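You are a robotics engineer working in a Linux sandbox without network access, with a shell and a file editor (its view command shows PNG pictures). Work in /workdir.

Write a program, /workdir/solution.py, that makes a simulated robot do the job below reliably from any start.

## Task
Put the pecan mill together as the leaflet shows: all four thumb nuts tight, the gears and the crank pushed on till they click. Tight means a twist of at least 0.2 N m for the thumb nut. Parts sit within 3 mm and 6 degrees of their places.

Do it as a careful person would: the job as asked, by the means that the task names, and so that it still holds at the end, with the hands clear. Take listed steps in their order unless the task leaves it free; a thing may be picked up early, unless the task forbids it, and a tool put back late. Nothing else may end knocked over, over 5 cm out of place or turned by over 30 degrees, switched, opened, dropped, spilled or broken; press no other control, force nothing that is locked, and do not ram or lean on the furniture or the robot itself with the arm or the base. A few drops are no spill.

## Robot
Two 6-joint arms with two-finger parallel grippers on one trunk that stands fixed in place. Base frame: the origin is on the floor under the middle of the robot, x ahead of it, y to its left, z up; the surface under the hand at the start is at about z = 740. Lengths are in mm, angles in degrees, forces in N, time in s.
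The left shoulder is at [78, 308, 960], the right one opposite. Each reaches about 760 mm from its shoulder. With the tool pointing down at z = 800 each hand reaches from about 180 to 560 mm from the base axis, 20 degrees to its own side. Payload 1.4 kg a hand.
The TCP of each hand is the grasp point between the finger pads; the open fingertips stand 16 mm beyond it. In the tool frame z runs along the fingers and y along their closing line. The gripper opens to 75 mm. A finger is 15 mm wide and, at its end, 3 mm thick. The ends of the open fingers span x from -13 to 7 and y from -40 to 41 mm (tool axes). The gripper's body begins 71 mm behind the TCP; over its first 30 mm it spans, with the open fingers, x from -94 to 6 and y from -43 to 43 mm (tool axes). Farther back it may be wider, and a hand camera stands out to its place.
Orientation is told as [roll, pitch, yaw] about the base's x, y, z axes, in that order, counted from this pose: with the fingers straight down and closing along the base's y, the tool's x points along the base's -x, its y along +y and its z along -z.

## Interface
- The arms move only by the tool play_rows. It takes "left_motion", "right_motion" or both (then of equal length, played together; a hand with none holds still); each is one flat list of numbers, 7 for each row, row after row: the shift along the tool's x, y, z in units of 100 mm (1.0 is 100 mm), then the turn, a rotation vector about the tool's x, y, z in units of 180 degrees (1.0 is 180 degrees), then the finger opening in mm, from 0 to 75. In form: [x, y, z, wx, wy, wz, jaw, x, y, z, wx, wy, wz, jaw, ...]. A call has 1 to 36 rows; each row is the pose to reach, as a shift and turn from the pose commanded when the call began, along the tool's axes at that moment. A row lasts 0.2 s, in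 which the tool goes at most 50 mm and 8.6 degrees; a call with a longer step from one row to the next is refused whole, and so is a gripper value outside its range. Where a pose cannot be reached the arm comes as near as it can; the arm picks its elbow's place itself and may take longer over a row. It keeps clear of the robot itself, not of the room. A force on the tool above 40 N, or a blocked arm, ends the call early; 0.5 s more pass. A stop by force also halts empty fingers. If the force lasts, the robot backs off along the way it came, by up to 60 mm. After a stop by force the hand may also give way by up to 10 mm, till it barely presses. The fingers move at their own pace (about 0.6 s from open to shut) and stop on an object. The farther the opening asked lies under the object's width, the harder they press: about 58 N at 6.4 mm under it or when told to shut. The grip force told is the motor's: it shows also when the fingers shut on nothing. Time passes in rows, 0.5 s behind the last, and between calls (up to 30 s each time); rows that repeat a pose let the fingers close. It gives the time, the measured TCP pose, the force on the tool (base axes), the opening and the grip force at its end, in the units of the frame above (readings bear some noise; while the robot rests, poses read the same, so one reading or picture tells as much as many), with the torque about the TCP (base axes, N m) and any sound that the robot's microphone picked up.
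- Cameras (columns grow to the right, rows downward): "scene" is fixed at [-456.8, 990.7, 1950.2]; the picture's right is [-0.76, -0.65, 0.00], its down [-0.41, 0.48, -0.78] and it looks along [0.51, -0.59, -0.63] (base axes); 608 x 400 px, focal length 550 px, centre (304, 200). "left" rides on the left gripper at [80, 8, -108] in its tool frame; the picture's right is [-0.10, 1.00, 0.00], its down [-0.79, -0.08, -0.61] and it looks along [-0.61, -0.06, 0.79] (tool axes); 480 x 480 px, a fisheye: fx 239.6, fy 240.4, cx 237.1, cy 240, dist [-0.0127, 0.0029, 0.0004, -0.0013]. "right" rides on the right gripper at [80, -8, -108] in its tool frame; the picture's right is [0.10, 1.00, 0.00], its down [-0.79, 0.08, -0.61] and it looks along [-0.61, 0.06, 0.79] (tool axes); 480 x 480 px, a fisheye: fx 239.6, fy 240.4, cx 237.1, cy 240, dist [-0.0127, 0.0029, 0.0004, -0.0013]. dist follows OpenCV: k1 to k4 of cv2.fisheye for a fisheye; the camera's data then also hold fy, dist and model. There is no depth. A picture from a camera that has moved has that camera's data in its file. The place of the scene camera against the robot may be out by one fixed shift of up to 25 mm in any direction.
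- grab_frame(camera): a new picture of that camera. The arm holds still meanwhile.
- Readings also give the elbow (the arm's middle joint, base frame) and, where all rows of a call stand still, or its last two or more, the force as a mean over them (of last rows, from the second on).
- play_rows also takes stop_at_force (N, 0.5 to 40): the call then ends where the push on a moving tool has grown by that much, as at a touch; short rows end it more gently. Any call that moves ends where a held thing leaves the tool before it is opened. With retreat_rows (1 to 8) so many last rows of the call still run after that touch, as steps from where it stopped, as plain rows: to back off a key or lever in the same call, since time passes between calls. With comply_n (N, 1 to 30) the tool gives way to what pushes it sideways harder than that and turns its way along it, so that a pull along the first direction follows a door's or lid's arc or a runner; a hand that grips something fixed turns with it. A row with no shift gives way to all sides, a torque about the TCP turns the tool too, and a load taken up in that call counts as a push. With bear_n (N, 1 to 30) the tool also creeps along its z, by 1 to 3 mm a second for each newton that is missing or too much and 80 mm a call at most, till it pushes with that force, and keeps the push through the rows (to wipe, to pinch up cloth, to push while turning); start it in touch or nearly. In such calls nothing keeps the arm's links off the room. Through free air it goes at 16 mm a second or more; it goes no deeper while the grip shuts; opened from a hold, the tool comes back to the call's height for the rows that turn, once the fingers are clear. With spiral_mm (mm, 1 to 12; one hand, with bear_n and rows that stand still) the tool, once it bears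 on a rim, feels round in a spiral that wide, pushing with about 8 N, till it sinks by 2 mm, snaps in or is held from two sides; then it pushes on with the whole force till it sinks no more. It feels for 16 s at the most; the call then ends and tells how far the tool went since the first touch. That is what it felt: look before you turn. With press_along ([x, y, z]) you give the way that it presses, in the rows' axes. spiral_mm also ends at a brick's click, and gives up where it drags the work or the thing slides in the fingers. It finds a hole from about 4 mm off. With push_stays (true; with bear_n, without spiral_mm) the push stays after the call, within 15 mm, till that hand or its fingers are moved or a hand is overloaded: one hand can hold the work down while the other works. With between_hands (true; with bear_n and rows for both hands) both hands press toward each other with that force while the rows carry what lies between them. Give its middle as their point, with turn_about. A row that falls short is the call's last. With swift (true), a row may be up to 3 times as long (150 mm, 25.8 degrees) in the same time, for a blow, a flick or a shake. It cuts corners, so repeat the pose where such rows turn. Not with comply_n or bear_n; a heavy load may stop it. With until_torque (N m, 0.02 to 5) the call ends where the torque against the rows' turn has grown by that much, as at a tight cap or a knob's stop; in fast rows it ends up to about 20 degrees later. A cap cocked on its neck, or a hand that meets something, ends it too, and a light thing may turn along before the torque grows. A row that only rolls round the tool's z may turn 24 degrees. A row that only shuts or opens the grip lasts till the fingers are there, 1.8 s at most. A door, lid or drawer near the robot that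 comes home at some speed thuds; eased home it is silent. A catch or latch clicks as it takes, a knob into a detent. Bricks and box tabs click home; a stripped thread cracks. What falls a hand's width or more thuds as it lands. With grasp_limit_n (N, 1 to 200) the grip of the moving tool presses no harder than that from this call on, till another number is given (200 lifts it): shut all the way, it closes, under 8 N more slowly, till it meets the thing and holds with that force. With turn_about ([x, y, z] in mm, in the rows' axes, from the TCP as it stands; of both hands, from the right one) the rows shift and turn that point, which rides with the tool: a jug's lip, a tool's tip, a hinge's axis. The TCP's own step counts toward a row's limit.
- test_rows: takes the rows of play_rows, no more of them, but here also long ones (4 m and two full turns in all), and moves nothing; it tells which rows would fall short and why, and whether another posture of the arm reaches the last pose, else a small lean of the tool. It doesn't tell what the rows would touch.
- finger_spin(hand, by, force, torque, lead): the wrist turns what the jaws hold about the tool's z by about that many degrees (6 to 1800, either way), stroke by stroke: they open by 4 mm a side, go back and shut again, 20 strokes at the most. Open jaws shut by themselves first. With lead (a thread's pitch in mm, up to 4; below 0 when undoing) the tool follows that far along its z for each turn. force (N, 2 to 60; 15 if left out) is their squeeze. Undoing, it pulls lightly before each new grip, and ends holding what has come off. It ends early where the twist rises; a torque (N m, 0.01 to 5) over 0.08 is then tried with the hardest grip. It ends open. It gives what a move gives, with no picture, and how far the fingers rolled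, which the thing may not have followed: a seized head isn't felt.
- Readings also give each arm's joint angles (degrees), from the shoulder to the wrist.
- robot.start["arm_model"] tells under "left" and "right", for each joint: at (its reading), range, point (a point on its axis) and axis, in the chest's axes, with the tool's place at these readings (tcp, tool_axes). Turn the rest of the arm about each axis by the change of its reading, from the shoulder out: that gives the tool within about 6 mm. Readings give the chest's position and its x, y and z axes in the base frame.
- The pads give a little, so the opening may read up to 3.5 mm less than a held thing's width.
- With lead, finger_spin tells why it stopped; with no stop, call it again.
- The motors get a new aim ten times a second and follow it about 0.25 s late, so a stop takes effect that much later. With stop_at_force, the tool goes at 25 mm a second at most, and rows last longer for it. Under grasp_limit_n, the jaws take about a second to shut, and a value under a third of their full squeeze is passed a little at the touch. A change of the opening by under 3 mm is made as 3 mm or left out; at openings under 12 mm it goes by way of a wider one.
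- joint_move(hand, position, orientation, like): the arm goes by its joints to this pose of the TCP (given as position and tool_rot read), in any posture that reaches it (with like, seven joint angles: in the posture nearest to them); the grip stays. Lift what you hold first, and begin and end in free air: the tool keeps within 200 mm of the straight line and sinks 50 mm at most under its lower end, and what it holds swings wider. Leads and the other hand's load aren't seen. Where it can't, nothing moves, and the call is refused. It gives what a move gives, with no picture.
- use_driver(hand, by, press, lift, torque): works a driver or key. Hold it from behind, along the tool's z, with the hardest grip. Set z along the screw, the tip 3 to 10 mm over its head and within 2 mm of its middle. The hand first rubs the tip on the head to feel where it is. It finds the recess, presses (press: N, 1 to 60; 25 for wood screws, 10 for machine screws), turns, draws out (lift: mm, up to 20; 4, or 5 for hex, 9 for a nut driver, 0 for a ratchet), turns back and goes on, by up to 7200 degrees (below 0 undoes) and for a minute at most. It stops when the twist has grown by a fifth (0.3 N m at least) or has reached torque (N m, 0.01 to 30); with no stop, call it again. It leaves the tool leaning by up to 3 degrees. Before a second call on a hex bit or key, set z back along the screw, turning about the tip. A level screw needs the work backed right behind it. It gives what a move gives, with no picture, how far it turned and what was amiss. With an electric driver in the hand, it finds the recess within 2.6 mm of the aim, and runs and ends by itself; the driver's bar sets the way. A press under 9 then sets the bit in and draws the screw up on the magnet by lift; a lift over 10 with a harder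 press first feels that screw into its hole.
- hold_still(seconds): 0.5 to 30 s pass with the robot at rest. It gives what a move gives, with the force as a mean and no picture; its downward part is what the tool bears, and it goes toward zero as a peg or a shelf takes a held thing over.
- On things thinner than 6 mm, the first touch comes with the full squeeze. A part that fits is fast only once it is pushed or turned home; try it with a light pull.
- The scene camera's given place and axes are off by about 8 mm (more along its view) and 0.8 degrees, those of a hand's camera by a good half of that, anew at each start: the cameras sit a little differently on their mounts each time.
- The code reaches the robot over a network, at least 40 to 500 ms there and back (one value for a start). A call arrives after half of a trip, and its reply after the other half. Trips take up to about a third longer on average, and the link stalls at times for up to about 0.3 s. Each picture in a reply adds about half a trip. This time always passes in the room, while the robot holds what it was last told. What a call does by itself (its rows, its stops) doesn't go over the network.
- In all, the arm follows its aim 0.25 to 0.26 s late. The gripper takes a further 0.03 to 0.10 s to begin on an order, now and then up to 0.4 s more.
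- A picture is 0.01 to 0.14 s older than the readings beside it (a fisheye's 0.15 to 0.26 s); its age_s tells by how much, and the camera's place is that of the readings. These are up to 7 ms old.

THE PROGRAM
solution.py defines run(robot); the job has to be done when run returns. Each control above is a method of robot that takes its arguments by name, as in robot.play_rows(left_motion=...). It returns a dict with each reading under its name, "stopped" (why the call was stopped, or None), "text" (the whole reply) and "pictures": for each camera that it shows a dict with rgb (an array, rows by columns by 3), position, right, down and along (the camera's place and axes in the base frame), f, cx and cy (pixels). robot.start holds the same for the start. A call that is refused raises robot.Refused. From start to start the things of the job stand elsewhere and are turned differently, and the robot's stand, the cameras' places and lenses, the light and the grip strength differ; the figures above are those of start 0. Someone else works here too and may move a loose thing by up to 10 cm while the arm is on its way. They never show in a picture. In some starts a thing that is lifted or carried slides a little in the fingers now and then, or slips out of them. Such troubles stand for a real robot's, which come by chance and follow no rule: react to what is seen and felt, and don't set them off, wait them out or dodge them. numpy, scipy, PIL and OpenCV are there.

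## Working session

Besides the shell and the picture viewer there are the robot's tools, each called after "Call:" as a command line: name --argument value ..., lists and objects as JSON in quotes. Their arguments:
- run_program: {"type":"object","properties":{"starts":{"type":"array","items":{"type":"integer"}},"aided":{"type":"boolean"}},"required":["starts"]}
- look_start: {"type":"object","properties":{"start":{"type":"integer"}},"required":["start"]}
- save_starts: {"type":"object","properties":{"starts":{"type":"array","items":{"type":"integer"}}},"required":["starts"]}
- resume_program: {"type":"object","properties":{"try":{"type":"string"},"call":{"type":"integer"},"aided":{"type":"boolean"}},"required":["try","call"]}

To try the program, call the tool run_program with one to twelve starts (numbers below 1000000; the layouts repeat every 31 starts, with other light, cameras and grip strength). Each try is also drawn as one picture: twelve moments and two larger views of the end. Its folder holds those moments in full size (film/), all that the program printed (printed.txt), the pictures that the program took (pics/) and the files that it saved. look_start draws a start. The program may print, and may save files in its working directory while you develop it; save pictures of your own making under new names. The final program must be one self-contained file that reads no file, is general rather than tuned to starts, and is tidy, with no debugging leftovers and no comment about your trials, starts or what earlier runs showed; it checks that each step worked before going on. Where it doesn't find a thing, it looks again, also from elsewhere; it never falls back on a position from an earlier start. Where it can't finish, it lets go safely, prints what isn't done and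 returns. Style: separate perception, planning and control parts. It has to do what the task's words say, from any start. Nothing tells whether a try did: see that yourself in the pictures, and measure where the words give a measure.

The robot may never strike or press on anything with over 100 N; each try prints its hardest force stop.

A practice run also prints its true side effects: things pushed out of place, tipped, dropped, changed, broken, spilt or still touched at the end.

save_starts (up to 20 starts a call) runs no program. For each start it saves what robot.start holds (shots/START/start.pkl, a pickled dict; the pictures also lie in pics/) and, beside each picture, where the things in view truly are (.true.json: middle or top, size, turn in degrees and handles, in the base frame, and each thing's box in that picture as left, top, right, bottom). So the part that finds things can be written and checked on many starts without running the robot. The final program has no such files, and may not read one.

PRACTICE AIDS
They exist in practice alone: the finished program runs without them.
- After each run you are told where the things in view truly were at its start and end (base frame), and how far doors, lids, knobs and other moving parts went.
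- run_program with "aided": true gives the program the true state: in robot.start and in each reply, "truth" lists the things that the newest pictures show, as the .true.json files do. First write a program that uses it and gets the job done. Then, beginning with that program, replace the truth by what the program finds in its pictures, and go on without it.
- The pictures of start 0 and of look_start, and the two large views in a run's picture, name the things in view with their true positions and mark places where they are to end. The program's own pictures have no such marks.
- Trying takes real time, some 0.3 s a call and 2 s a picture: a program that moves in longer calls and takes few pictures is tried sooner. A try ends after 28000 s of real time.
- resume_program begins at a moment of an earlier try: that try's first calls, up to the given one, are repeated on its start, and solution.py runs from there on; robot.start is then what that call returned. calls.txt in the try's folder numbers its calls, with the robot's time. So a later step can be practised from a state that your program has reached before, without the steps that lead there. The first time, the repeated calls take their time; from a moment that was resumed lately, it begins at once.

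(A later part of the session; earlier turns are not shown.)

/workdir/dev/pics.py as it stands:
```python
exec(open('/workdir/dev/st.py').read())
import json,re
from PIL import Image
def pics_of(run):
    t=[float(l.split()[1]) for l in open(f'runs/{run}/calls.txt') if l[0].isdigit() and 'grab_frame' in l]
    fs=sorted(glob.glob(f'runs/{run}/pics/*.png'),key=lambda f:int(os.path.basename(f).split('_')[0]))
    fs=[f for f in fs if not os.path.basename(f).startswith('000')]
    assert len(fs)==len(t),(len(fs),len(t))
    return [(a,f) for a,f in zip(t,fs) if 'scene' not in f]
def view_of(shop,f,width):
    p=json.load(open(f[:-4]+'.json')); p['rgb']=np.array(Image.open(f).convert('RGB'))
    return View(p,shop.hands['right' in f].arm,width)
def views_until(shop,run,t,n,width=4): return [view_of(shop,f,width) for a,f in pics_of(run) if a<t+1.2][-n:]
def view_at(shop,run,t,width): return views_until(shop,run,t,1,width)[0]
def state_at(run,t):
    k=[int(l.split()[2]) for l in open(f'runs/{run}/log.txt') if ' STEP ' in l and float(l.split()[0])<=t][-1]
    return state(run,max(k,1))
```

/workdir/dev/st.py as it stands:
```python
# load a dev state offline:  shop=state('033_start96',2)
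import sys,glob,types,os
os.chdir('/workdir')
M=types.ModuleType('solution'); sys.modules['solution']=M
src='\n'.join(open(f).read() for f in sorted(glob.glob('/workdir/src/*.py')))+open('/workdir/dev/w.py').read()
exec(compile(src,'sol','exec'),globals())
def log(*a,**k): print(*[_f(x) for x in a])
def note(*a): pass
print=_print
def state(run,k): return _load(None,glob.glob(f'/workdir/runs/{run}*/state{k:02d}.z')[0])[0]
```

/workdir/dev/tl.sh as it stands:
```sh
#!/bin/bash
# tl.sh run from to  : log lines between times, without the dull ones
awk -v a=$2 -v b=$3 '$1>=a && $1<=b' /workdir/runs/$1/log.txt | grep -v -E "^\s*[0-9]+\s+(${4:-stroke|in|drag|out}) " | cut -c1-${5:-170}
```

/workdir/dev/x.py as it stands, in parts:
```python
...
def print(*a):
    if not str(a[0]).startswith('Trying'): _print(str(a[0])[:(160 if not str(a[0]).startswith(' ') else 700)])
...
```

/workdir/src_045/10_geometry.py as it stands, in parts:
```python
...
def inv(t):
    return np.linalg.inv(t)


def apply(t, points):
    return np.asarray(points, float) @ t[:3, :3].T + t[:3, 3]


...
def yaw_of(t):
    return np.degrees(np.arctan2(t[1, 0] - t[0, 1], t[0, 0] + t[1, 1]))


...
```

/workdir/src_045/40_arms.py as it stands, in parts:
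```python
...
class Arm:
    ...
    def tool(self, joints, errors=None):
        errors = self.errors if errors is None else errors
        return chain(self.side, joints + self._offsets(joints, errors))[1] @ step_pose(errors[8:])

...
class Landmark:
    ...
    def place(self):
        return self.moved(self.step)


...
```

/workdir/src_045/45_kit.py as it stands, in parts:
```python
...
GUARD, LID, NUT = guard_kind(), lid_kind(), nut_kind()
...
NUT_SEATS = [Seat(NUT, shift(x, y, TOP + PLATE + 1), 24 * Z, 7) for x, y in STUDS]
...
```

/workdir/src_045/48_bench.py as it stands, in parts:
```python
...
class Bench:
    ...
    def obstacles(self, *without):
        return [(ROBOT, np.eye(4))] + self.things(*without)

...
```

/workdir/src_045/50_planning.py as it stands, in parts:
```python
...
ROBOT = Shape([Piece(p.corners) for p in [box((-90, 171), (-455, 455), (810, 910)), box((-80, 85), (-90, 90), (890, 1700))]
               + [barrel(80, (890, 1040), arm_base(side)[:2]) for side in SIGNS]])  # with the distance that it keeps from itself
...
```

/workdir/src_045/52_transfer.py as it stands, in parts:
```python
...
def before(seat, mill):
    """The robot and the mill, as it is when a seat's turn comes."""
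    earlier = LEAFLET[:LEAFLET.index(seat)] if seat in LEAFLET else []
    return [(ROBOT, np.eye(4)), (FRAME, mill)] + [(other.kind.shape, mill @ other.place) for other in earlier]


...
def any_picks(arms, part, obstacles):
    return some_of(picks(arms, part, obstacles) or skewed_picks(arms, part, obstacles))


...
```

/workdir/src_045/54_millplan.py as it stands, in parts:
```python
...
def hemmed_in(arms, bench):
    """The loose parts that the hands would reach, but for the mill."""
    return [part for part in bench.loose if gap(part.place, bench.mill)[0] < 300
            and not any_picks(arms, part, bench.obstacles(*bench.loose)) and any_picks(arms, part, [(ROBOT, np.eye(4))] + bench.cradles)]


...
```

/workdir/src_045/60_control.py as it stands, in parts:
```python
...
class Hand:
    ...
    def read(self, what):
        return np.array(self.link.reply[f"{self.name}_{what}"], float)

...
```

View /workdir/runs/045_start168/film.png

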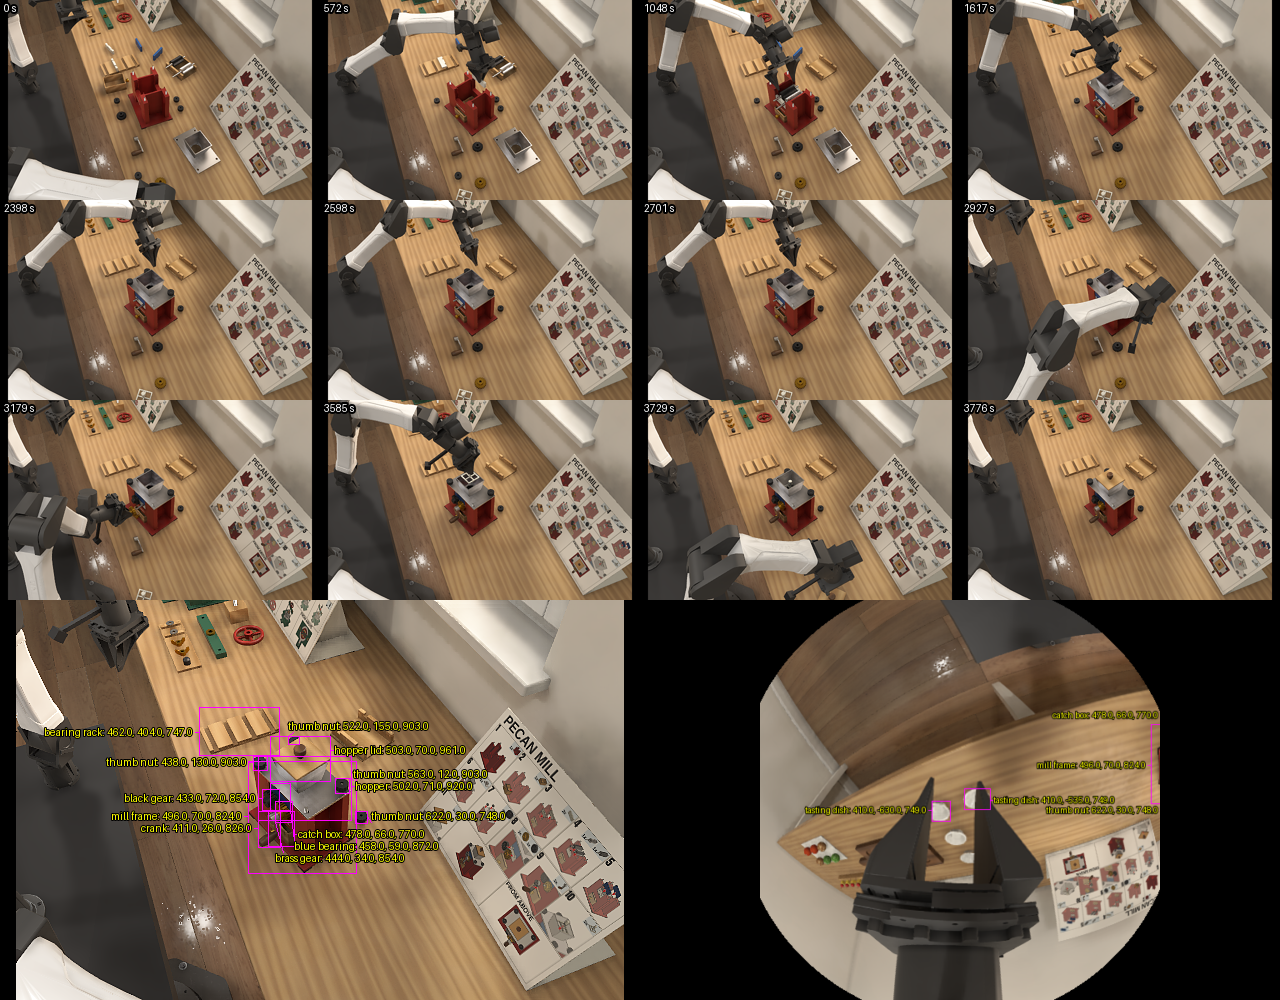

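```bash
cd /workdir && cat > /tmp/a.py <<'EOF'
exec(open('/workdir/dev/pics.py').read())
for k in (1,2,17,18):
    shop=state('045_start168',k); b=shop.bench; arms=shop.arms
    print('state',k,b.mill[:2,3].round(),round(yaw_of(b.mill)))
    for p in b.loose:
        if p.kind is NUT:
            c=lambda o:[round(x.cost,1) for x in any_picks(arms,p,o)[:2]]
            print(p.place[:3,3].round(),p.place[2,:3].round(1),'now',c(b.obstacles(*b.loose)),'first',c(before(NUT_SEATS[0],b.mill)),'last',c(before(NUT_SEATS[3],b.mill)),'free',c([(ROBOT,np.eye(4))]),p.strikes, p in hemmed_in(arms,b))
EOF
OMP_NUM_THREADS=1 python3 /tmp/a.py; grep -a -A14 "STEP 17" runs/045_start168/log.txt | cut -c1-220; cat src/62_shop.py
```

```text
state 1 [499. 106.] -92
[367. 188. 740.] [-0.  0.  1.] now [np.float64(1.7), np.float64(1.7)] first [np.float64(1.7), np.float64(1.7)] last [np.float64(1.7), np.float64(1.7)] free [np.float64(1.4), np.float64(1.5)] 0 False
[ 336. -184.  740.] [-0.  0.  1.] now [np.float64(1.4), np.float64(1.5)] first [np.float64(1.4), np.float64(1.5)] last [np.float64(1.4), np.float64(1.5)] free [np.float64(1.4), np.float64(1.5)] 0 False
[611.  36. 740.] [-0. -0.  1.] now [] first [] last [] free [np.float64(1.8), np.float64(1.9)] 0 True
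[617.  92. 740.] [-0.  0.  1.] now [] first [] last [] free [np.float64(1.8), np.float64(1.8)] 0 True
state 2 [490.  78.] -73
[367. 188. 740.] [-0.  0.  1.] now [np.float64(1.6), np.float64(1.7)] first [np.float64(1.6), np.float64(1.7)] last [np.float64(1.6), np.float64(1.7)] free [np.float64(1.4), np.float64(1.5)] 0 False
[ 336. -184.  740.] [-0.  0.  1.] now [np.float64(1.4), np.float64(1.5)] first [np.float64(1.4), np.float64(1.5)] last [np.float64(1.4), np.float64(1.5)] free [np.float64(1.4), np.float64(1.5)] 0 False
[611.  36. 740.] [-0. -0.  1.] now [] first [] last [] free [np.float64(1.8), np.float64(1.9)] 0 True
[617.  92. 740.] [-0.  0.  1.] now [np.float64(4.9), np.float64(5.0)] first [np.float64(7.7), np.float64(9.1)] last [np.float64(7.7), np.float64(9.1)] free [np.float64(1.8), np.float64(1.8)] 0 False
state 17 [490.  78.] -73
[611.  36. 740.] [-0. -0.  1.] now [] first [] last [] free [np.float64(1.8), np.float64(1.9)] 0 True
state 18 [490.  78.] -73
[614.  29. 757.] [-0. -0. -1.] now [] first [] last [] free [] 12 False
 2379 STEP 17 putting the thumb nut in calls 880 cpu 121
 2379 TROUBLE the thumb nut is not where it was @put_in>fetch>make_way
 2396   inspect 0 [[[614.6 29.0 757.0] [0.0 0.0 -10.0] 1.07]] [[[563.0 12.0 903.0] 119.0 0] [[437.0 130.0 903.0] -43.0 0] [[522.0 155.0 903.0] -24.0 0]]
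 2396 search 0 3 [[thumb nut [615.0 29.0 757.0] 1.07]] doubtful []
 2396 TROUBLE the thumb nut is not where it was @put_in>fetch>make_way
 2419   inspect 0 [[[612.7 38.1 757.0] [-0.0 -0.0 -10.0] 1.09]] [[[563.0 12.0 903.0] 119.0 0] [[437.0 130.0 903.0] -43.0 0] [[522.0 155.0 903.0] -24.0 0]]
 2419 search 0 3 [[thumb nut [613.0 38.0 757.0] 1.09]] doubtful []
 2419 TROUBLE the thumb nut is not where it was @put_in>fetch>make_way
 2443   inspect 0 [[[613.7 27.1 757.0] [-0.0 -0.0 -10.0] 1.08]] [[[563.0 12.0 903.0] 119.0 0] [[437.0 130.0 903.0] -43.0 0] [[522.0 155.0 903.0] -24.0 0]]
 2443 search 0 3 [[thumb nut [614.0 27.0 757.0] 1.08]] doubtful []
 2443 TROUBLE the thumb nut is not where it was @put_in>fetch>make_way
 2470   inspect 0 [[[612.5 39.8 757.0] [-0.0 -0.0 -10.0] 1.08]] [[[563.0 12.0 903.0] 119.0 0] [[437.0 130.0 903.0] -43.0 0] [[522.0 155.0 903.0] -24.0 0]]
 2470 search 0 3 [[thumb nut [612.0 40.0 757.0] 1.08]] doubtful []
 2470 TROUBLE the thumb nut is not where it was @put_in>fetch>make_way
 2492   inspect 0 [[[614.8 27.9 757.0] [0.0 -0.0 -10.0] 1.04]] [[[563.0 12.0 903.0] 119.0 0] [[437.0 130.0 903.0] -43.0 0] [[522.0 155.0 903.0] -24.0 0]]
# ---------------------------------------------------------------- control: getting about and looking round

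UNKNOWN = [(ROBOT, np.eye(4)), (Shape([box((-500, 1500), (-900, 900), (700, OVERHEAD - 30))]), np.eye(4))]
SLIM = 4.0  # the opening at which the fingers hide the least


class Shop:
    """Both hands, and what they know of the bench."""

    def __init__(self, robot):
        self.link = Link(robot)
        self.hands = [Hand(self.link, name) for name in SIDES]
        self.arms = [hand.arm for hand in self.hands]
        self.calibration, self.bench, self.chance = Calibration(self.arms), None, np.random.default_rng(0)

    def hand(self, arm):
        return self.hands[self.arms.index(arm)]

    def other(self, hand):
        return self.hands[hand is self.hands[0]]

    def lacking(self):
        return self.bench.lacking(*[hand.hold for hand in self.hands if hand.hold])

    @staticmethod
    def balls(hand, jaw=None):
        """Balls round a hand and what it holds, in tool axes; also with the fingers at another opening."""
        narrow, wide = sorted((round(hand.width), round(hand.width if jaw is None else jaw)))
        held = [carried(inv(hand.hold.grip.tool), hand.hold.kind.balls)] if hand.hold else []
        return np.vstack([hand_balls(wide), hand_balls(narrow)[:60 * (wide > narrow + 8):3], *held])

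    def body(self, hand):
        return arm_body(hand.side, hand.joints, hand.tool, self.balls(hand))

    def go(self, hand, goal, jaw=None):
        """Takes a hand round all that is known to a pose or to joint angles. If it meets something, it backs off."""
        if hand.jaw == 0 and not hand.hold:
            hand.release(hand.width + 12)
        start, goal = hand.goal, hand.arm.joints(goal) if goal.ndim == 2 else goal
        obstacles = (self.bench.obstacles() if self.bench else UNKNOWN) + [self.body(self.other(hand))]
        for clutter in (self.bench.clutter if self.bench else [], []) if leeway(goal) > -2 else ():
            way, lack = route(hand.arm, start, goal, self.balls(hand, jaw), obstacles + clutter, hand.bumps, self.chance, bool(hand.hold))
            if lack > 15: log("  route lacks", round(lack), way is not None and len(way), bool(clutter))  #D
            if way is not None:
                try:
                    return hand.travel(way, jaw, max(35 - lack, 14))
                except Stopped as stop:
                    if "left the tool" not in str(stop):
                        hand.retrace([start, *way])
                    raise
        raise NoWay(f"the {hand.name} hand finds no way")

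    def park(self, hand):
        if abs(hand.goal - PARK).max() > 5:
            self.go(hand, PARK)

    def call(self, arm):
        """The hand of an arm, with the other one out of its way."""
        hand = self.hand(arm)
        self.park(self.other(hand))
        return hand

    def vantages(self, hand, spot, outlook, screens):
        """Joint positions, well clear of all that is known, at which a hand sees a spot past some screens."""
        choices = lookouts(hand.arm, spot, outlook)
        tools, obstacles = hand.arm.tool(choices), self.bench.obstacles() + self.bench.clutter
        obstacles += [self.body(other) for other in self.hands if other.hold]
        clear = np.isfinite(strain(hand.arm, tools[:, None], OPEN, obstacles, 4.0))
        clear &= clearance(carried(tools, hand_balls(OPEN)), obstacles) > 25
        for shape, place in screens:
            target = apply(inv(place), [spot])
            if shape.depth(target)[0] > 5 and shape.radius > 50:
                clear[clear] = [not shape.hides(target, eye, 4.0)[0] for eye in (inv(place) @ tools[clear] @ hand.arm.mount)[:, :3, 3]]
        return choices[clear]

    def gaze(self, hand, spot, count, outlook=GAZE):
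        """Up to so many pictures of a spot, one after the other, from unlike sides."""
        if self.bench:
            choices = self.vantages(hand, spot, outlook, self.bench.things() if spot[2] < TABLE + 140 else [])
        else:
            choices = lookouts(hand.arm, spot, outlook._replace(lowest=OVERHEAD))
        for joints in spread_out(choices, [*SURVEY, *hand.lookouts[-9:]], min(count, len(choices))):
            hand.lookouts.append(joints)
            try:
                self.go(self.call(hand.arm), joints, SLIM)
            except (Stopped, NoWay):
                continue
            yield hand.look()

    def gaze_near(self, spot, count, outlook=GAZE):
        """Pictures of a spot by the free hand that is nearer to it, and by the other if these are too few."""
        hands = sorted((hand for hand in self.hands if not hand.hold), key=lambda hand: -hand.side * spot[1])
        return islice((view for hand in hands for view in self.gaze(hand, spot, count, outlook)), count)

    def overview(self):
        views = []
        for hand in self.hands:
            if not hand.hold:
                for joints in SURVEY:
                    self.go(self.call(hand.arm), joints, SLIM)
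                    views.append(hand.look())
        return views

    def fit_mounts(self, start):
        """Finds how the cameras sit on the hands."""
        views = []
        for hand in self.hands:
            own = [View(start["pictures"][hand.name], hand.arm, hand.width)]
            hand.travel([PARK], OPEN)
            own.append(hand.look())
            hand.arm.mount = inv(max((fit_mount(view) for view in own), key=lambda fit: fit.score).place)
            views += own
        return views

    def locate_mill(self, views):
        """Finds the frame from closer pictures of where some pictures show red, or of where it was. These are added to them."""
        for count in (4, 7):
            spot = spot_mill(views)[0] if views else self.bench.mill[:3, 3]
            target = spot + (TOP if self.bench else 90) * Z
            close = [view for hand in self.hands if not hand.hold for view in self.gaze(hand, target, count)]
            views += close
            mill = find_mill(close, spot, self.calibration) if close else None
            if mill:
                return mill
        raise Trouble("the mill's frame is not to be found")

    def survey(self):
        """Finds the frame, the parts and the free room on the bench."""
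        views = self.fit_mounts(self.link.robot.start) + self.overview()
        mill = self.locate_mill(views)
        finds, doubtful = take_stock(views, KIT, Bench(mill.place), self.calibration)
        places = settle(finds, self.calibration)
        self.bench = Bench(mill.place)
        for find, place in zip(finds, places):
            self.bench.add(find.kind, place)
        log("stock", self.bench.mill[:2, 3], round(yaw_of(self.bench.mill)), "lacking", [k.name for k in self.lacking()], [a.errors for a in self.arms])  #D
        self.chart(views)
        if self.lacking():
            self.search(doubtful, views)
            self.chart(views)

    def chart(self, views):
        self.bench.chart(bare_share(views, self.bench.things() + [(CHEST, np.eye(4))]) > 0.5)

    def search(self, spots, views=None):
        """Looks for the lacking parts: at some spots, and then wherever the pictures show the least."""
        views, around = ([], spots[0] if spots else None) if views is None else (views, None)
        for attempt, mark in enumerate((1.0, 0.96, 0.91, 0.85)):
            if attempt == 2 and around is not None or not (spots or views):
                views, around = views + self.overview(), None
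            for spot in spots[:2]:
                views += self.gaze_near(np.r_[spot[:2], TABLE + 10], 3, CLOSE if attempt else GAZE)
            for spot in list(least_seen(views, self.bench, 2, around)) if attempt or around is None else ():
                views += self.gaze_near(spot, 3)
            finds, spots = take_stock(views, self.lacking(), self.bench, self.calibration, around, mark=mark)
            for find in finds:
                self.bench.add(find.kind, self.inspect(find) if find.kind.tumbles and find.kind in self.bench.handled else find.place)
            log("search", attempt, len(views), [(f.kind.name, f.place[:3, 3].round(), round(f.score, 2)) for f in finds], "doubtful", np.round(spots))  #D
            if not self.lacking():
                return

    def inspect(self, find):
        """The place of a found part by pictures from close by and low down, which tell better how it lies."""
        spot = apply(find.place, find.kind.shape.centre)
        views = list(self.gaze_near(spot, 4, SIDELONG))
        views += self.gaze_near(spot, 5 - len(views), CLOSE._replace(distances=(170, 220)))
        finds = take_stock(views, {find.kind: 1}, self.bench, self.calibration, spot, 70)[0] if len(views) > 2 else []
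        log("  inspect", len(views), [(f.place[:3, 3], f.place[:3, 2] * 10, round(f.score, 2)) for f in [find, *finds]], true_all(self, find.kind))  #D
        for view in views[:3]: note(view, "inspect", ((finds or [find])[0].kind.shape, inv(view.camera) @ (finds or [find])[0].place, [view.hand]))  #D
        return (finds or [find])[0].place

    def look_at_mill(self, hand, view, sideways=3.0, yaw=1.0):
        """The mill's place as a hand sees it from where it is, which is what counts for that hand's next moves."""
        held = [(hand.hold.kind.shape, hand.tool @ inv(hand.hold.grip.tool))] if hand.hold else []
        mill, match = sight_mill(view, self.bench, self.calibration, held, sideways, yaw)
        log("  mill", hand.name, round(match, 2), pose_step(inv(self.bench.mill) @ mill))  #D
        if match < 0.4:
            raise MillAstray("the mill is not where it was")
        far, wide = gap(upright(mill), self.bench.mill)
        if far > 6 or wide > 2.5:
            self.bench.mill = upright(mill)
        return mill
```

```bash
cd /workdir && dev/tl.sh 045_start172 2140 2960 "xxxx" 200 | cut -c1-230 | head -90
```

```text
 2140   hard 6 5.9 -0.05 w 23.9 [TRUE [[-73.7 45.9 163.0] -65 0 [895.0 912.0]]]
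 2142   hard 8 5.9 -0.01 w 23.9 [TRUE [[-73.7 45.9 163.0] -65 0 [895.0 912.0]]]
 2147   hard 0 6.0 0.06 w 25.4 [TRUE [[-73.7 45.9 163.0] -65 0 [895.0 912.0]]]
 2148   hard 2 6.0 0.03 w 25.4 [TRUE [[-73.7 45.9 163.0] -65 0 [895.0 912.0]]]
 2150   hard 4 6.1 0.02 w 25.4 [TRUE [[-73.7 45.9 163.0] -65 0 [895.0 912.0]]]
 2151   hard 6 6.1 0.01 w 25.4 [TRUE [[-73.7 45.9 163.0] -65 0 [895.0 912.0]]]
 2152   hard 8 6.1 0.21 w 25.4 [TRUE [[-73.7 45.9 163.0] -65 0 [895.0 912.0]]]
 2158   hard 0 6.2 0.25 w 23.9 [TRUE [[-73.7 45.9 163.0] -65 0 [895.0 912.0]]]
 2159   hard 2 6.2 0.39 w 23.9 [TRUE [[-73.7 45.9 163.0] -65 0 [895.0 912.0]]]
 2160   hard 4 6.3 0.6 w 23.9 [TRUE [[-73.7 45.9 163.0] -65 0 [895.0 912.0]]]
 2168 STEP 17 putting the thumb nut in calls 844 cpu 84
 2256 search 0 16 [] doubtful [621.0 728.0 753.0]
 2305 search 1 23 [] doubtful [622.0 719.0 753.0]
 2370 search 2 32 [] doubtful []
 2403 search 3 36 [] doubtful []
 2403 TROUBLE the thumb nut is not to be found @put_in>fetch
 2494 search 0 16 [] doubtful [635.0 731.0 753.0]
 2539 search 1 21 [] doubtful [635.0 731.0 753.0]
 2583 search 2 27 [] doubtful []
 2634   inspect 0 [[[635.3 730.9 753.2] [0.7 -10.0 -0.0] 0.87]] [[[487.0 114.0 903.0] 128.0 0] [[342.0 82.0 903.0] -149.0 0]]
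 2634 search 3 33 [[thumb nut [635.0 731.0 753.0] 0.87]] doubtful []
 2634 rake thumb nut [635.0 731.0 753.0] 1 2.9 [-65.0 -37.5 0.0] z [0.8 0.5 -0.4]
 2658   see thumb nut 0.65 [-4.0 -0.6 20.1 0.4 6.0 0.1]
 2658 TROUBLE the thumb nut is not where it was @put_in>fetch>make_way>rake_in>venture>close_in
 2673 search 0 3 [] doubtful [649.0 868.0 753.0]
 2737   inspect 4 [[[404.5 772.3 743.4] [0.1 5.7 8.2] 1.03]] [[[487.0 114.0 903.0] 128.0 0] [[342.0 82.0 903.0] -149.0 0]]
 2737 search 1 9 [[thumb nut [405.0 772.0 743.0] 1.03]] doubtful []
 2737 take thumb nut [405.0 772.0 743.0] 1 cost 3.2 jaw 40 z [0.0 0.6 -0.8]
 2742   see thumb nut 1.07 [-3.5 -10.1 -6.4 0.7 -0.2 0.4]
 2742 TROUBLE the thumb nut lies a little elsewhere @put_in>fetch>take>venture>close_in
 2744 take thumb nut [401.0 760.0 744.0] 1 cost 3.2 jaw 40 z [0.2 0.6 -0.8]
 2746   see thumb nut 0.98 [-2.3 -3.8 -1.7 0.7 0.7 -0.9]
 2748   see thumb nut 0.68 [-5.2 -6.6 -3.8 0.4 2.8 -4.0]
 2748 TROUBLE the thumb nut lies a little elsewhere @put_in>fetch>take>venture>close_in
 2750 take thumb nut [393.0 749.0 745.0] 1 cost 2.6 jaw 40 z [0.1 0.6 -0.8]
 2752   see thumb nut 1.07 [7.5 -1.1 1.0 0.7 -2.2 3.1]
 2754   see thumb nut 0.72 [0.2 -3.4 -1.3 0.4 0.4 -0.6]
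 2763   touch 5.5 -0.2 [-3.0 -2.9] [0.1 0.9 -0.4]
 2765   see again 0.61 [-1.0 -1.1 0.0]
 2770   shut [1.1 -1.0 0.6 0.1 -0.0 -0.0] w 0.0
 2770   missed [2.1 -0.5 0.6 -0.0 0.1 0.0]
 2774 TROUBLE the fingers have missed the thumb nut @put_in>fetch>take>seize
 2776 take thumb nut [400.0 744.0 747.0] 1 cost 2.7 jaw 40 z [0.5 0.3 -0.8]
 2778   see thumb nut 0.98 [-8.5 12.6 8.9 -0.1 -1.4 2.0]
 2778 TROUBLE the thumb nut lies a little elsewhere @put_in>fetch>take>venture>close_in
 2781 take thumb nut [393.0 760.0 748.0] 1 cost 2.7 jaw 40 z [0.5 0.5 -0.7]
 2782   see thumb nut 0.88 [-2.1 -7.4 -4.3 0.8 -0.1 0.2]
 2784   see thumb nut 0.72 [-1.6 -0.3 -0.0 -0.0 5.8 -8.9]
 2795   touch 1.0 -1.6 [-2.1 -2.6] [0.5 0.8 -0.3]
 2797   see again 0.65 [-7.8 -4.4 -0.2]
 2804   shut [0.4 -1.9 0.6 0.2 0.2 -0.0] w 0.0
 2804   missed [0.5 -1.8 0.6 0.1 0.2 -0.0]
 2809 TROUBLE the fingers have missed the thumb nut @put_in>fetch>take>seize
 2811 take thumb nut [389.0 751.0 749.0] 1 cost 3.0 jaw 40 z [0.6 0.1 -0.8]
 2813   see thumb nut 0.56 [-4.9 11.6 7.2 -0.3 -1.6 2.5]
 2813 TROUBLE the thumb nut lies a little elsewhere @put_in>fetch>take>venture>close_in
 2815 take thumb nut [387.0 766.0 749.0] 1 cost 2.5 jaw 40 z [0.3 0.4 -0.9]
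 2818   see thumb nut 0.95 [12.9 0.6 -0.3 -0.8 -3.3 5.0]
 2818 TROUBLE the thumb nut lies a little elsewhere @put_in>fetch>take>venture>close_in
 2820 take thumb nut [400.0 764.0 748.0] 1 cost 3.2 jaw 40 z [0.6 0.2 -0.8]
 2822   see thumb nut 0.61 [1.3 1.9 1.0 -0.3 1.8 -2.7]
 2824   see thumb nut 0.74 [-9.3 -2.8 -3.6 -0.2 -3.9 6.2]
 2834   touch -1.5 1.0 [-2.5 -2.3] [0.8 0.5 -0.4]
 2836   see again 0.74 [-0.1 -0.0 0.0]
 2844   shut [-0.4 -0.8 -0.5 -0.1 0.1 0.3] w 0.0
 2844   missed [2.3 0.4 0.4 -0.2 0.5 0.1]
 2848 TROUBLE the fingers have missed the thumb nut @put_in>fetch>take>seize
 2850 take thumb nut [391.0 763.0 746.0] 1 cost 4.3 jaw 40 z [-0.0 0.5 -0.9]
 2853   see thumb nut 1.09 [18.4 1.4 1.0 -0.3 -0.1 -0.0]
 2853 TROUBLE the thumb nut lies a little elsewhere @put_in>fetch>take>venture>close_in
 2855 take thumb nut [410.0 765.0 746.0] 1 cost 3.1 jaw 40 z [0.4 0.4 -0.8]
 2858   see thumb nut 0.95 [-2.7 2.8 1.7 -0.3 -0.4 0.6]
 2860   see thumb nut 0.97 [-2.0 -5.4 -3.9 -0.0 -0.6 0.9]
 2869   touch 0.5 0.1 [-1.4 -3.2] [0.5 0.7 -0.5]
 2871   see again 0.95 [0.1 0.2 0.0]
 2874   shut [0.9 -0.3 -0.1 0.1 0.3 0.1] w 0.0
 2874   missed [3.2 1.3 1.3 -0.2 0.5 0.5]
 2878 TROUBLE the fingers have missed the thumb nut @put_in>fetch>take>seize
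 2878 FAILED putting the thumb nut in the fingers have missed the thumb nut
 2878 STEP 18 tightening the thumb nut calls 1133 cpu 159
 2878 take thumb nut [405.0 761.0 746.0] 1 cost 1.4 jaw 40 z [-0.0 0.7 -0.7]
 2882   see thumb nut 0.67 [16.8 -0.3 -0.6 0.0 1.5 -2.2]
 2882 TROUBLE the thumb nut lies a little elsewhere @screw_down>put_in>fetch>take>venture>close_in
 2884 take thumb nut [422.0 762.0 746.0] 1 cost 2.8 jaw 40 z [0.2 0.6 -0.8]
 2886   see thumb nut 0.99 [-3.0 -3.6 -1.1 0.8 -1.9 2.8]
 2888   see thumb nut 0.69 [-4.5 -6.6 -3.8 0.5 2.2 -3.2]
 2888 TROUBLE the thumb nut lies a little elsewhere @screw_down>put_in>fetch>take>venture>close_in
 2890 take thumb nut [415.0 750.0 747.0] 1 cost 2.6 jaw 40 z [-0.0 0.6 -0.8]
 2892   see thumb nut 1.09 [8.1 -1.8 0.6 0.8 -1.9 2.8]
 2894   see thumb nut 0.71 [-0.1 -5.7 -2.8 0.3 -1.0 1.4]
```

```bash
cd /workdir && dev/tl.sh 045_start172 1080 1560 "stroke|hard|  in " 220 | cut -c1-260 | head -70; grep -a "stock\|search" runs/045_start172/log.txt | head -8 | cut -c1-260
```

```text
 1109 STEP 13 putting the thumb nut in calls 479 cpu 52
 1109 take thumb nut [568.0 -194.0 740.0] -1 cost 2.1 jaw 40 z [0.6 0.1 -0.8]
 1120   see thumb nut 1.07 [-0.4 1.2 -0.4 -0.1 0.2 0.0]
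 1122   see thumb nut 1.15 [-0.3 0.5 -0.2 -0.1 -0.0 0.0]
 1127   touch 4.0 0.2 [-3.6 0.1] [0.9 0.2 -0.4]
 1129   see again 1.16 [0.9 -0.8 0.0]
 1135   shut [-1.0 -0.9 -0.2 0.2 -0.1 0.1] w 25.7
 1138   held 0.8  [-1.0 0.1 -0.7 -0.8 1.6 0.5] w 25.7
 1138 insert thumb nut right z [0.4 0.4 -0.8]
 1141   STOP right at [46.7 15.0 95.0 24.1 101.2 6.7] rows [15.0 37.7 98.5 2.8 92.4 -0.2] [56.1 20.9 92.0 29.6 98.5 10.5] [stopped in row 14 (right hand): the held thing left the tool; the commanded pose is now the measu
 1142   anchor right [0.0 0.0 0.0 0.1 -0.0 0.0] [-0.1 0.1 -0.1 0.3 -0.1 -0.1]
 1142 TROUBLE the right arm stopped: stopped in row 14 (right hand): the held thing left the tool; the commanded pose is now the measured one @put_in>insert>go>travel>follow>play
 1208   inspect 4 [[[642.7 54.8 753.1] [9.5 3.1 0.0] 1.09] [[642.5 57.6 753.0] [9.5 3.2 0.0] 1.04]] [[[487.0 114.0 903.0] 128.0 0] [[314.0 -309.0 748.0] -87.0 0] [[474.0 -227.0 748.0] -33.0 0] [[653.0 55.0 752.0] -72.0 9
 1208 search 0 3 [[thumb nut [643.0 55.0 753.0] 1.09]] doubtful []
 1208 take thumb nut [472.0 -223.0 740.0] -1 cost 2.1 jaw 40 z [0.3 0.6 -0.8]
 1222   see thumb nut 1.14 [2.0 1.5 0.1 0.0 0.0 -0.0]
 1224   see thumb nut 1.13 [0.8 0.2 0.3 0.2 -0.1 -0.0]
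 1229   touch 4.0 1.3 [-4.9 -0.7] [0.4 0.8 -0.4]
 1231   see again 1.13 [-0.2 -0.9 -0.0]
 1237   shut [-0.0 -0.8 -0.5 0.1 -0.0 -0.2] w 25.7
 1239   held 0.9  [-0.2 0.0 -1.1 0.1 0.0 -0.1] w 25.7
 1239 insert thumb nut right z [0.5 0.4 -0.8]
 1243   STOP right at [53.5 19.6 96.5 25.9 98.4 6.5] rows [5.0 29.5 111.4 15.3 60.6 -49.9] [56.7 18.3 94.4 27.2 100.9 10.2] [stopped in row 16 (right hand): the held thing left the tool; the commanded pose is now the mea
 1244   anchor right [0.0 0.0 0.0 0.1 -0.0 0.0] [-0.1 0.0 -0.0 0.2 -0.2 -0.1]
 1244 TROUBLE the right arm stopped: stopped in row 16 (right hand): the held thing left the tool; the commanded pose is now the measured one @put_in>insert>go>travel>follow>play
 1269 search 0 3 [] doubtful []
 1330 search 1 9 [] doubtful []
 1430 search 2 27 [] doubtful [179.0 193.0 753.0]
 1461 search 3 32 [] doubtful []
 1461 take thumb nut [314.0 -308.0 740.0] -1 cost 2.3 jaw 40 z [0.3 0.6 -0.8]
 1479   see thumb nut 1.12 [4.7 0.7 0.5 -0.0 -0.2 -0.0]
 1481   see thumb nut 1.13 [0.9 0.6 0.3 -0.0 -0.1 -0.0]
 1487   touch 4.0 1.9 [-1.7 0.5] [0.5 0.8 -0.4]
 1489   see again 1.12 [0.2 -2.1 -0.1]
 1492   shut [-0.5 0.2 0.7 -0.0 0.2 -0.4] w 25.1
 1494   held 0.84  [0.4 0.0 -0.9 0.6 -0.2 -0.5] w 25.1
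 1494 insert thumb nut right z [0.5 0.4 -0.8]
 1500   held 0.93  [0.3 0.1 -0.8 0.3 0.0 -0.3] w 25.1
 1500   mill right 0.66 [0.3 -1.4 2.2 -0.4 0.4 0.1]
 1508   held 0.92  [0.3 0.1 -0.8 0.3 0.1 -0.3] w 25.1
 1508   mill right 0.68 [-0.0 -0.6 1.6 -0.4 0.3 0.1]
 1510   mouth [75.4 44.5 186.0] [TRUE [[76.5 43.0 186.0] 63 0 [917.0 934.0]]]
 1512   in 8.1 7.9 [-0.6 0.4 0.0]
 1513   in -0.1 7.5 [3.2 1.6 0.0]
 1519   probe 0 6.5 [-2.1 0.6 -1.0]
 1526   probe 3 7.5 [-3.2 -0.1 -0.0]
 1534   probe -3 -0.4 [-2.0 -0.1 -7.9]
 1536   in -3 -1.0 [-4.5 -1.6 -0.0]
 1543   captive [2.1 0.1] [2.2 0.5] -0.4
 1551   mill right 0.62 [0.7 -0.1 0.9 0.2 -0.0 0.0]
 1551   confirm thumb nut 0.95 [-0.4 -0.5 -1.0 0.9 0.2 0.0] [TRUE [[74.8 44.4 169.0] 54 0 [901.0 918.0]]]
 1551 STEP 14 tightening the thumb nut calls 655 cpu 77
 1557 screw left 12 tilt 30
  172 stock [423.5 165.6] -92 lacking [] [[0.2 -0.3 -1.6 0.6 1.8 -0.9 0.2 1.6 1.5 0.7 -0.8 0.2 -0.0 -0.1] [-0.3 -0.5 -1.3 -0.2 -1.8 0.7 0.3 1.2 1.8 -0.1 -0.8 0.2 -0.1 0.0]]
  717 search 0 3 [[hopper [565.0 -35.0 740.0] 1.35]] doubtful []
 1208 search 0 3 [[thumb nut [643.0 55.0 753.0] 1.09]] doubtful []
 1269 search 0 3 [] doubtful []
 1330 search 1 9 [] doubtful []
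 1430 search 2 27 [] doubtful [179.0 193.0 753.0]
 1461 search 3 32 [] doubtful []
 2256 search 0 16 [] doubtful [621.0 728.0 753.0]
```

View /workdir/runs/045_start172/film.png

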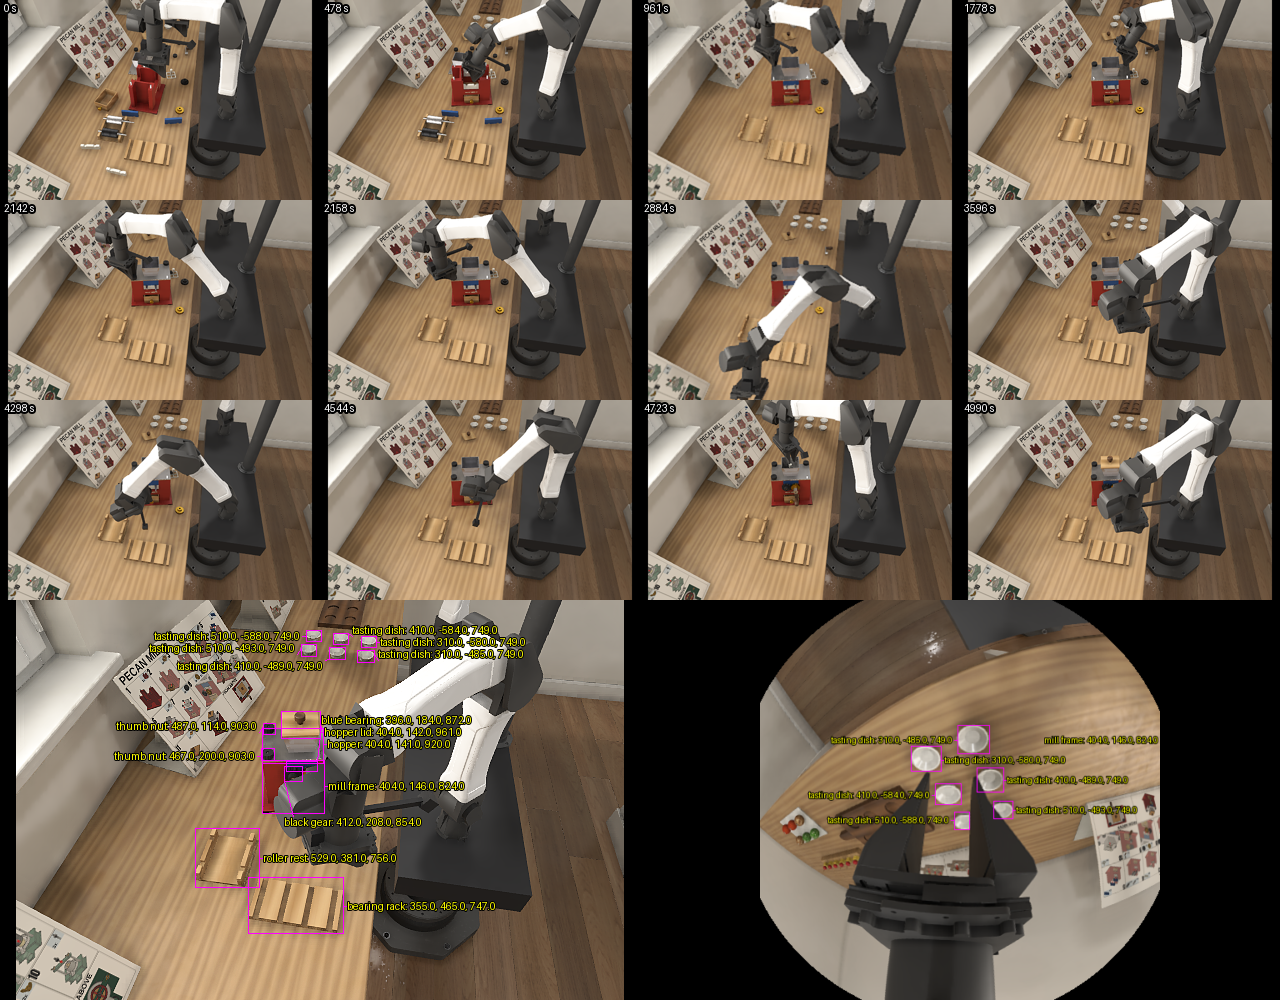

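```bash
cd /workdir && cat > /tmp/a.py <<'EOF'
exec(open('/workdir/dev/pics.py').read())
shop=state('045_start172',14); a=shop.arms[1]
for j in ([46.7,15.0,95.0,24.1,101.2,6.7],[53.5,19.6,96.5,25.9,98.4,6.5],[56.7,18.3,94.4,27.2,100.9,10.2]):
    t=a.tool(np.array(j)); print(t[:3,3].round(),apply(inv(shop.bench.mill),t[:3,3]).round())
print(shop.bench.mill[:2,3],yaw_of(shop.bench.mill))
P=[(t,f) for t,f in pics_of('045_start172') if 1244<t<1462]; print(len(P))
ims=[cv2.putText(cv2.imread(f),str(int(t)),(5,20),0,.7,(255,255,255),2) for t,f in P[:12]]
cv2.imwrite('v/a.jpg',np.vstack([np.hstack(ims[i:i+4]) for i in (0,4,8)]),[1,88])
EOF
OMP_NUM_THREADS=1 python3 /tmp/a.py; ls runs/045_start172/film; grep -a "inspect" runs/045_start172/log.txt | cut -c1-400; grep -n "1243\.\|124[0-9]\." runs/045_start172/calls.txt | cut -c1-300
```

```text
[405.  31. 988.] [ 24. 112. 248.]
[350.  65. 938.] [ 70.  67. 198.]
[335.  82. 959.] [ 80.  47. 219.]
[403.4 145.1] -167.41699469006122
32
00_0s.png
01_478s.png
02_961s.png
03_1778s.png
04_2142s.png
05_2158s.png
06_2884s.png
07_3596s.png
08_4298s.png
09_4544s.png
10_4723s.png
11_4990s.png
 1208   inspect 4 [[[642.7 54.8 753.1] [9.5 3.1 0.0] 1.09] [[642.5 57.6 753.0] [9.5 3.2 0.0] 1.04]] [[[487.0 114.0 903.0] 128.0 0] [[314.0 -309.0 748.0] -87.0 0] [[474.0 -227.0 748.0] -33.0 0] [[653.0 55.0 752.0] -72.0 90]]
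 2634   inspect 0 [[[635.3 730.9 753.2] [0.7 -10.0 -0.0] 0.87]] [[[487.0 114.0 903.0] 128.0 0] [[342.0 82.0 903.0] -149.0 0]]
 2737   inspect 4 [[[404.5 772.3 743.4] [0.1 5.7 8.2] 1.03]] [[[487.0 114.0 903.0] 128.0 0] [[342.0 82.0 903.0] -149.0 0]]
 3589   inspect 0 [[[633.4 732.7 753.1] [3.8 -9.3 -0.0] 0.87]] [[[487.0 114.0 903.0] 128.0 0] [[467.0 200.0 903.0] 176.0 0]]
 4781   inspect 5 [[[521.7 -351.0 740.0] [0.0 0.0 10.0] 1.16] [[520.6 -352.4 739.9] [-0.0 0.0 10.0] 1.3]] [[[519.0 -356.0 758.0] -63.0 0]]
535:535 1243.2 s play_rows
536:536 1244.0 s joint_move
537:537 1245.2 s play_rows
538:538 1247.0 s play_rows
```

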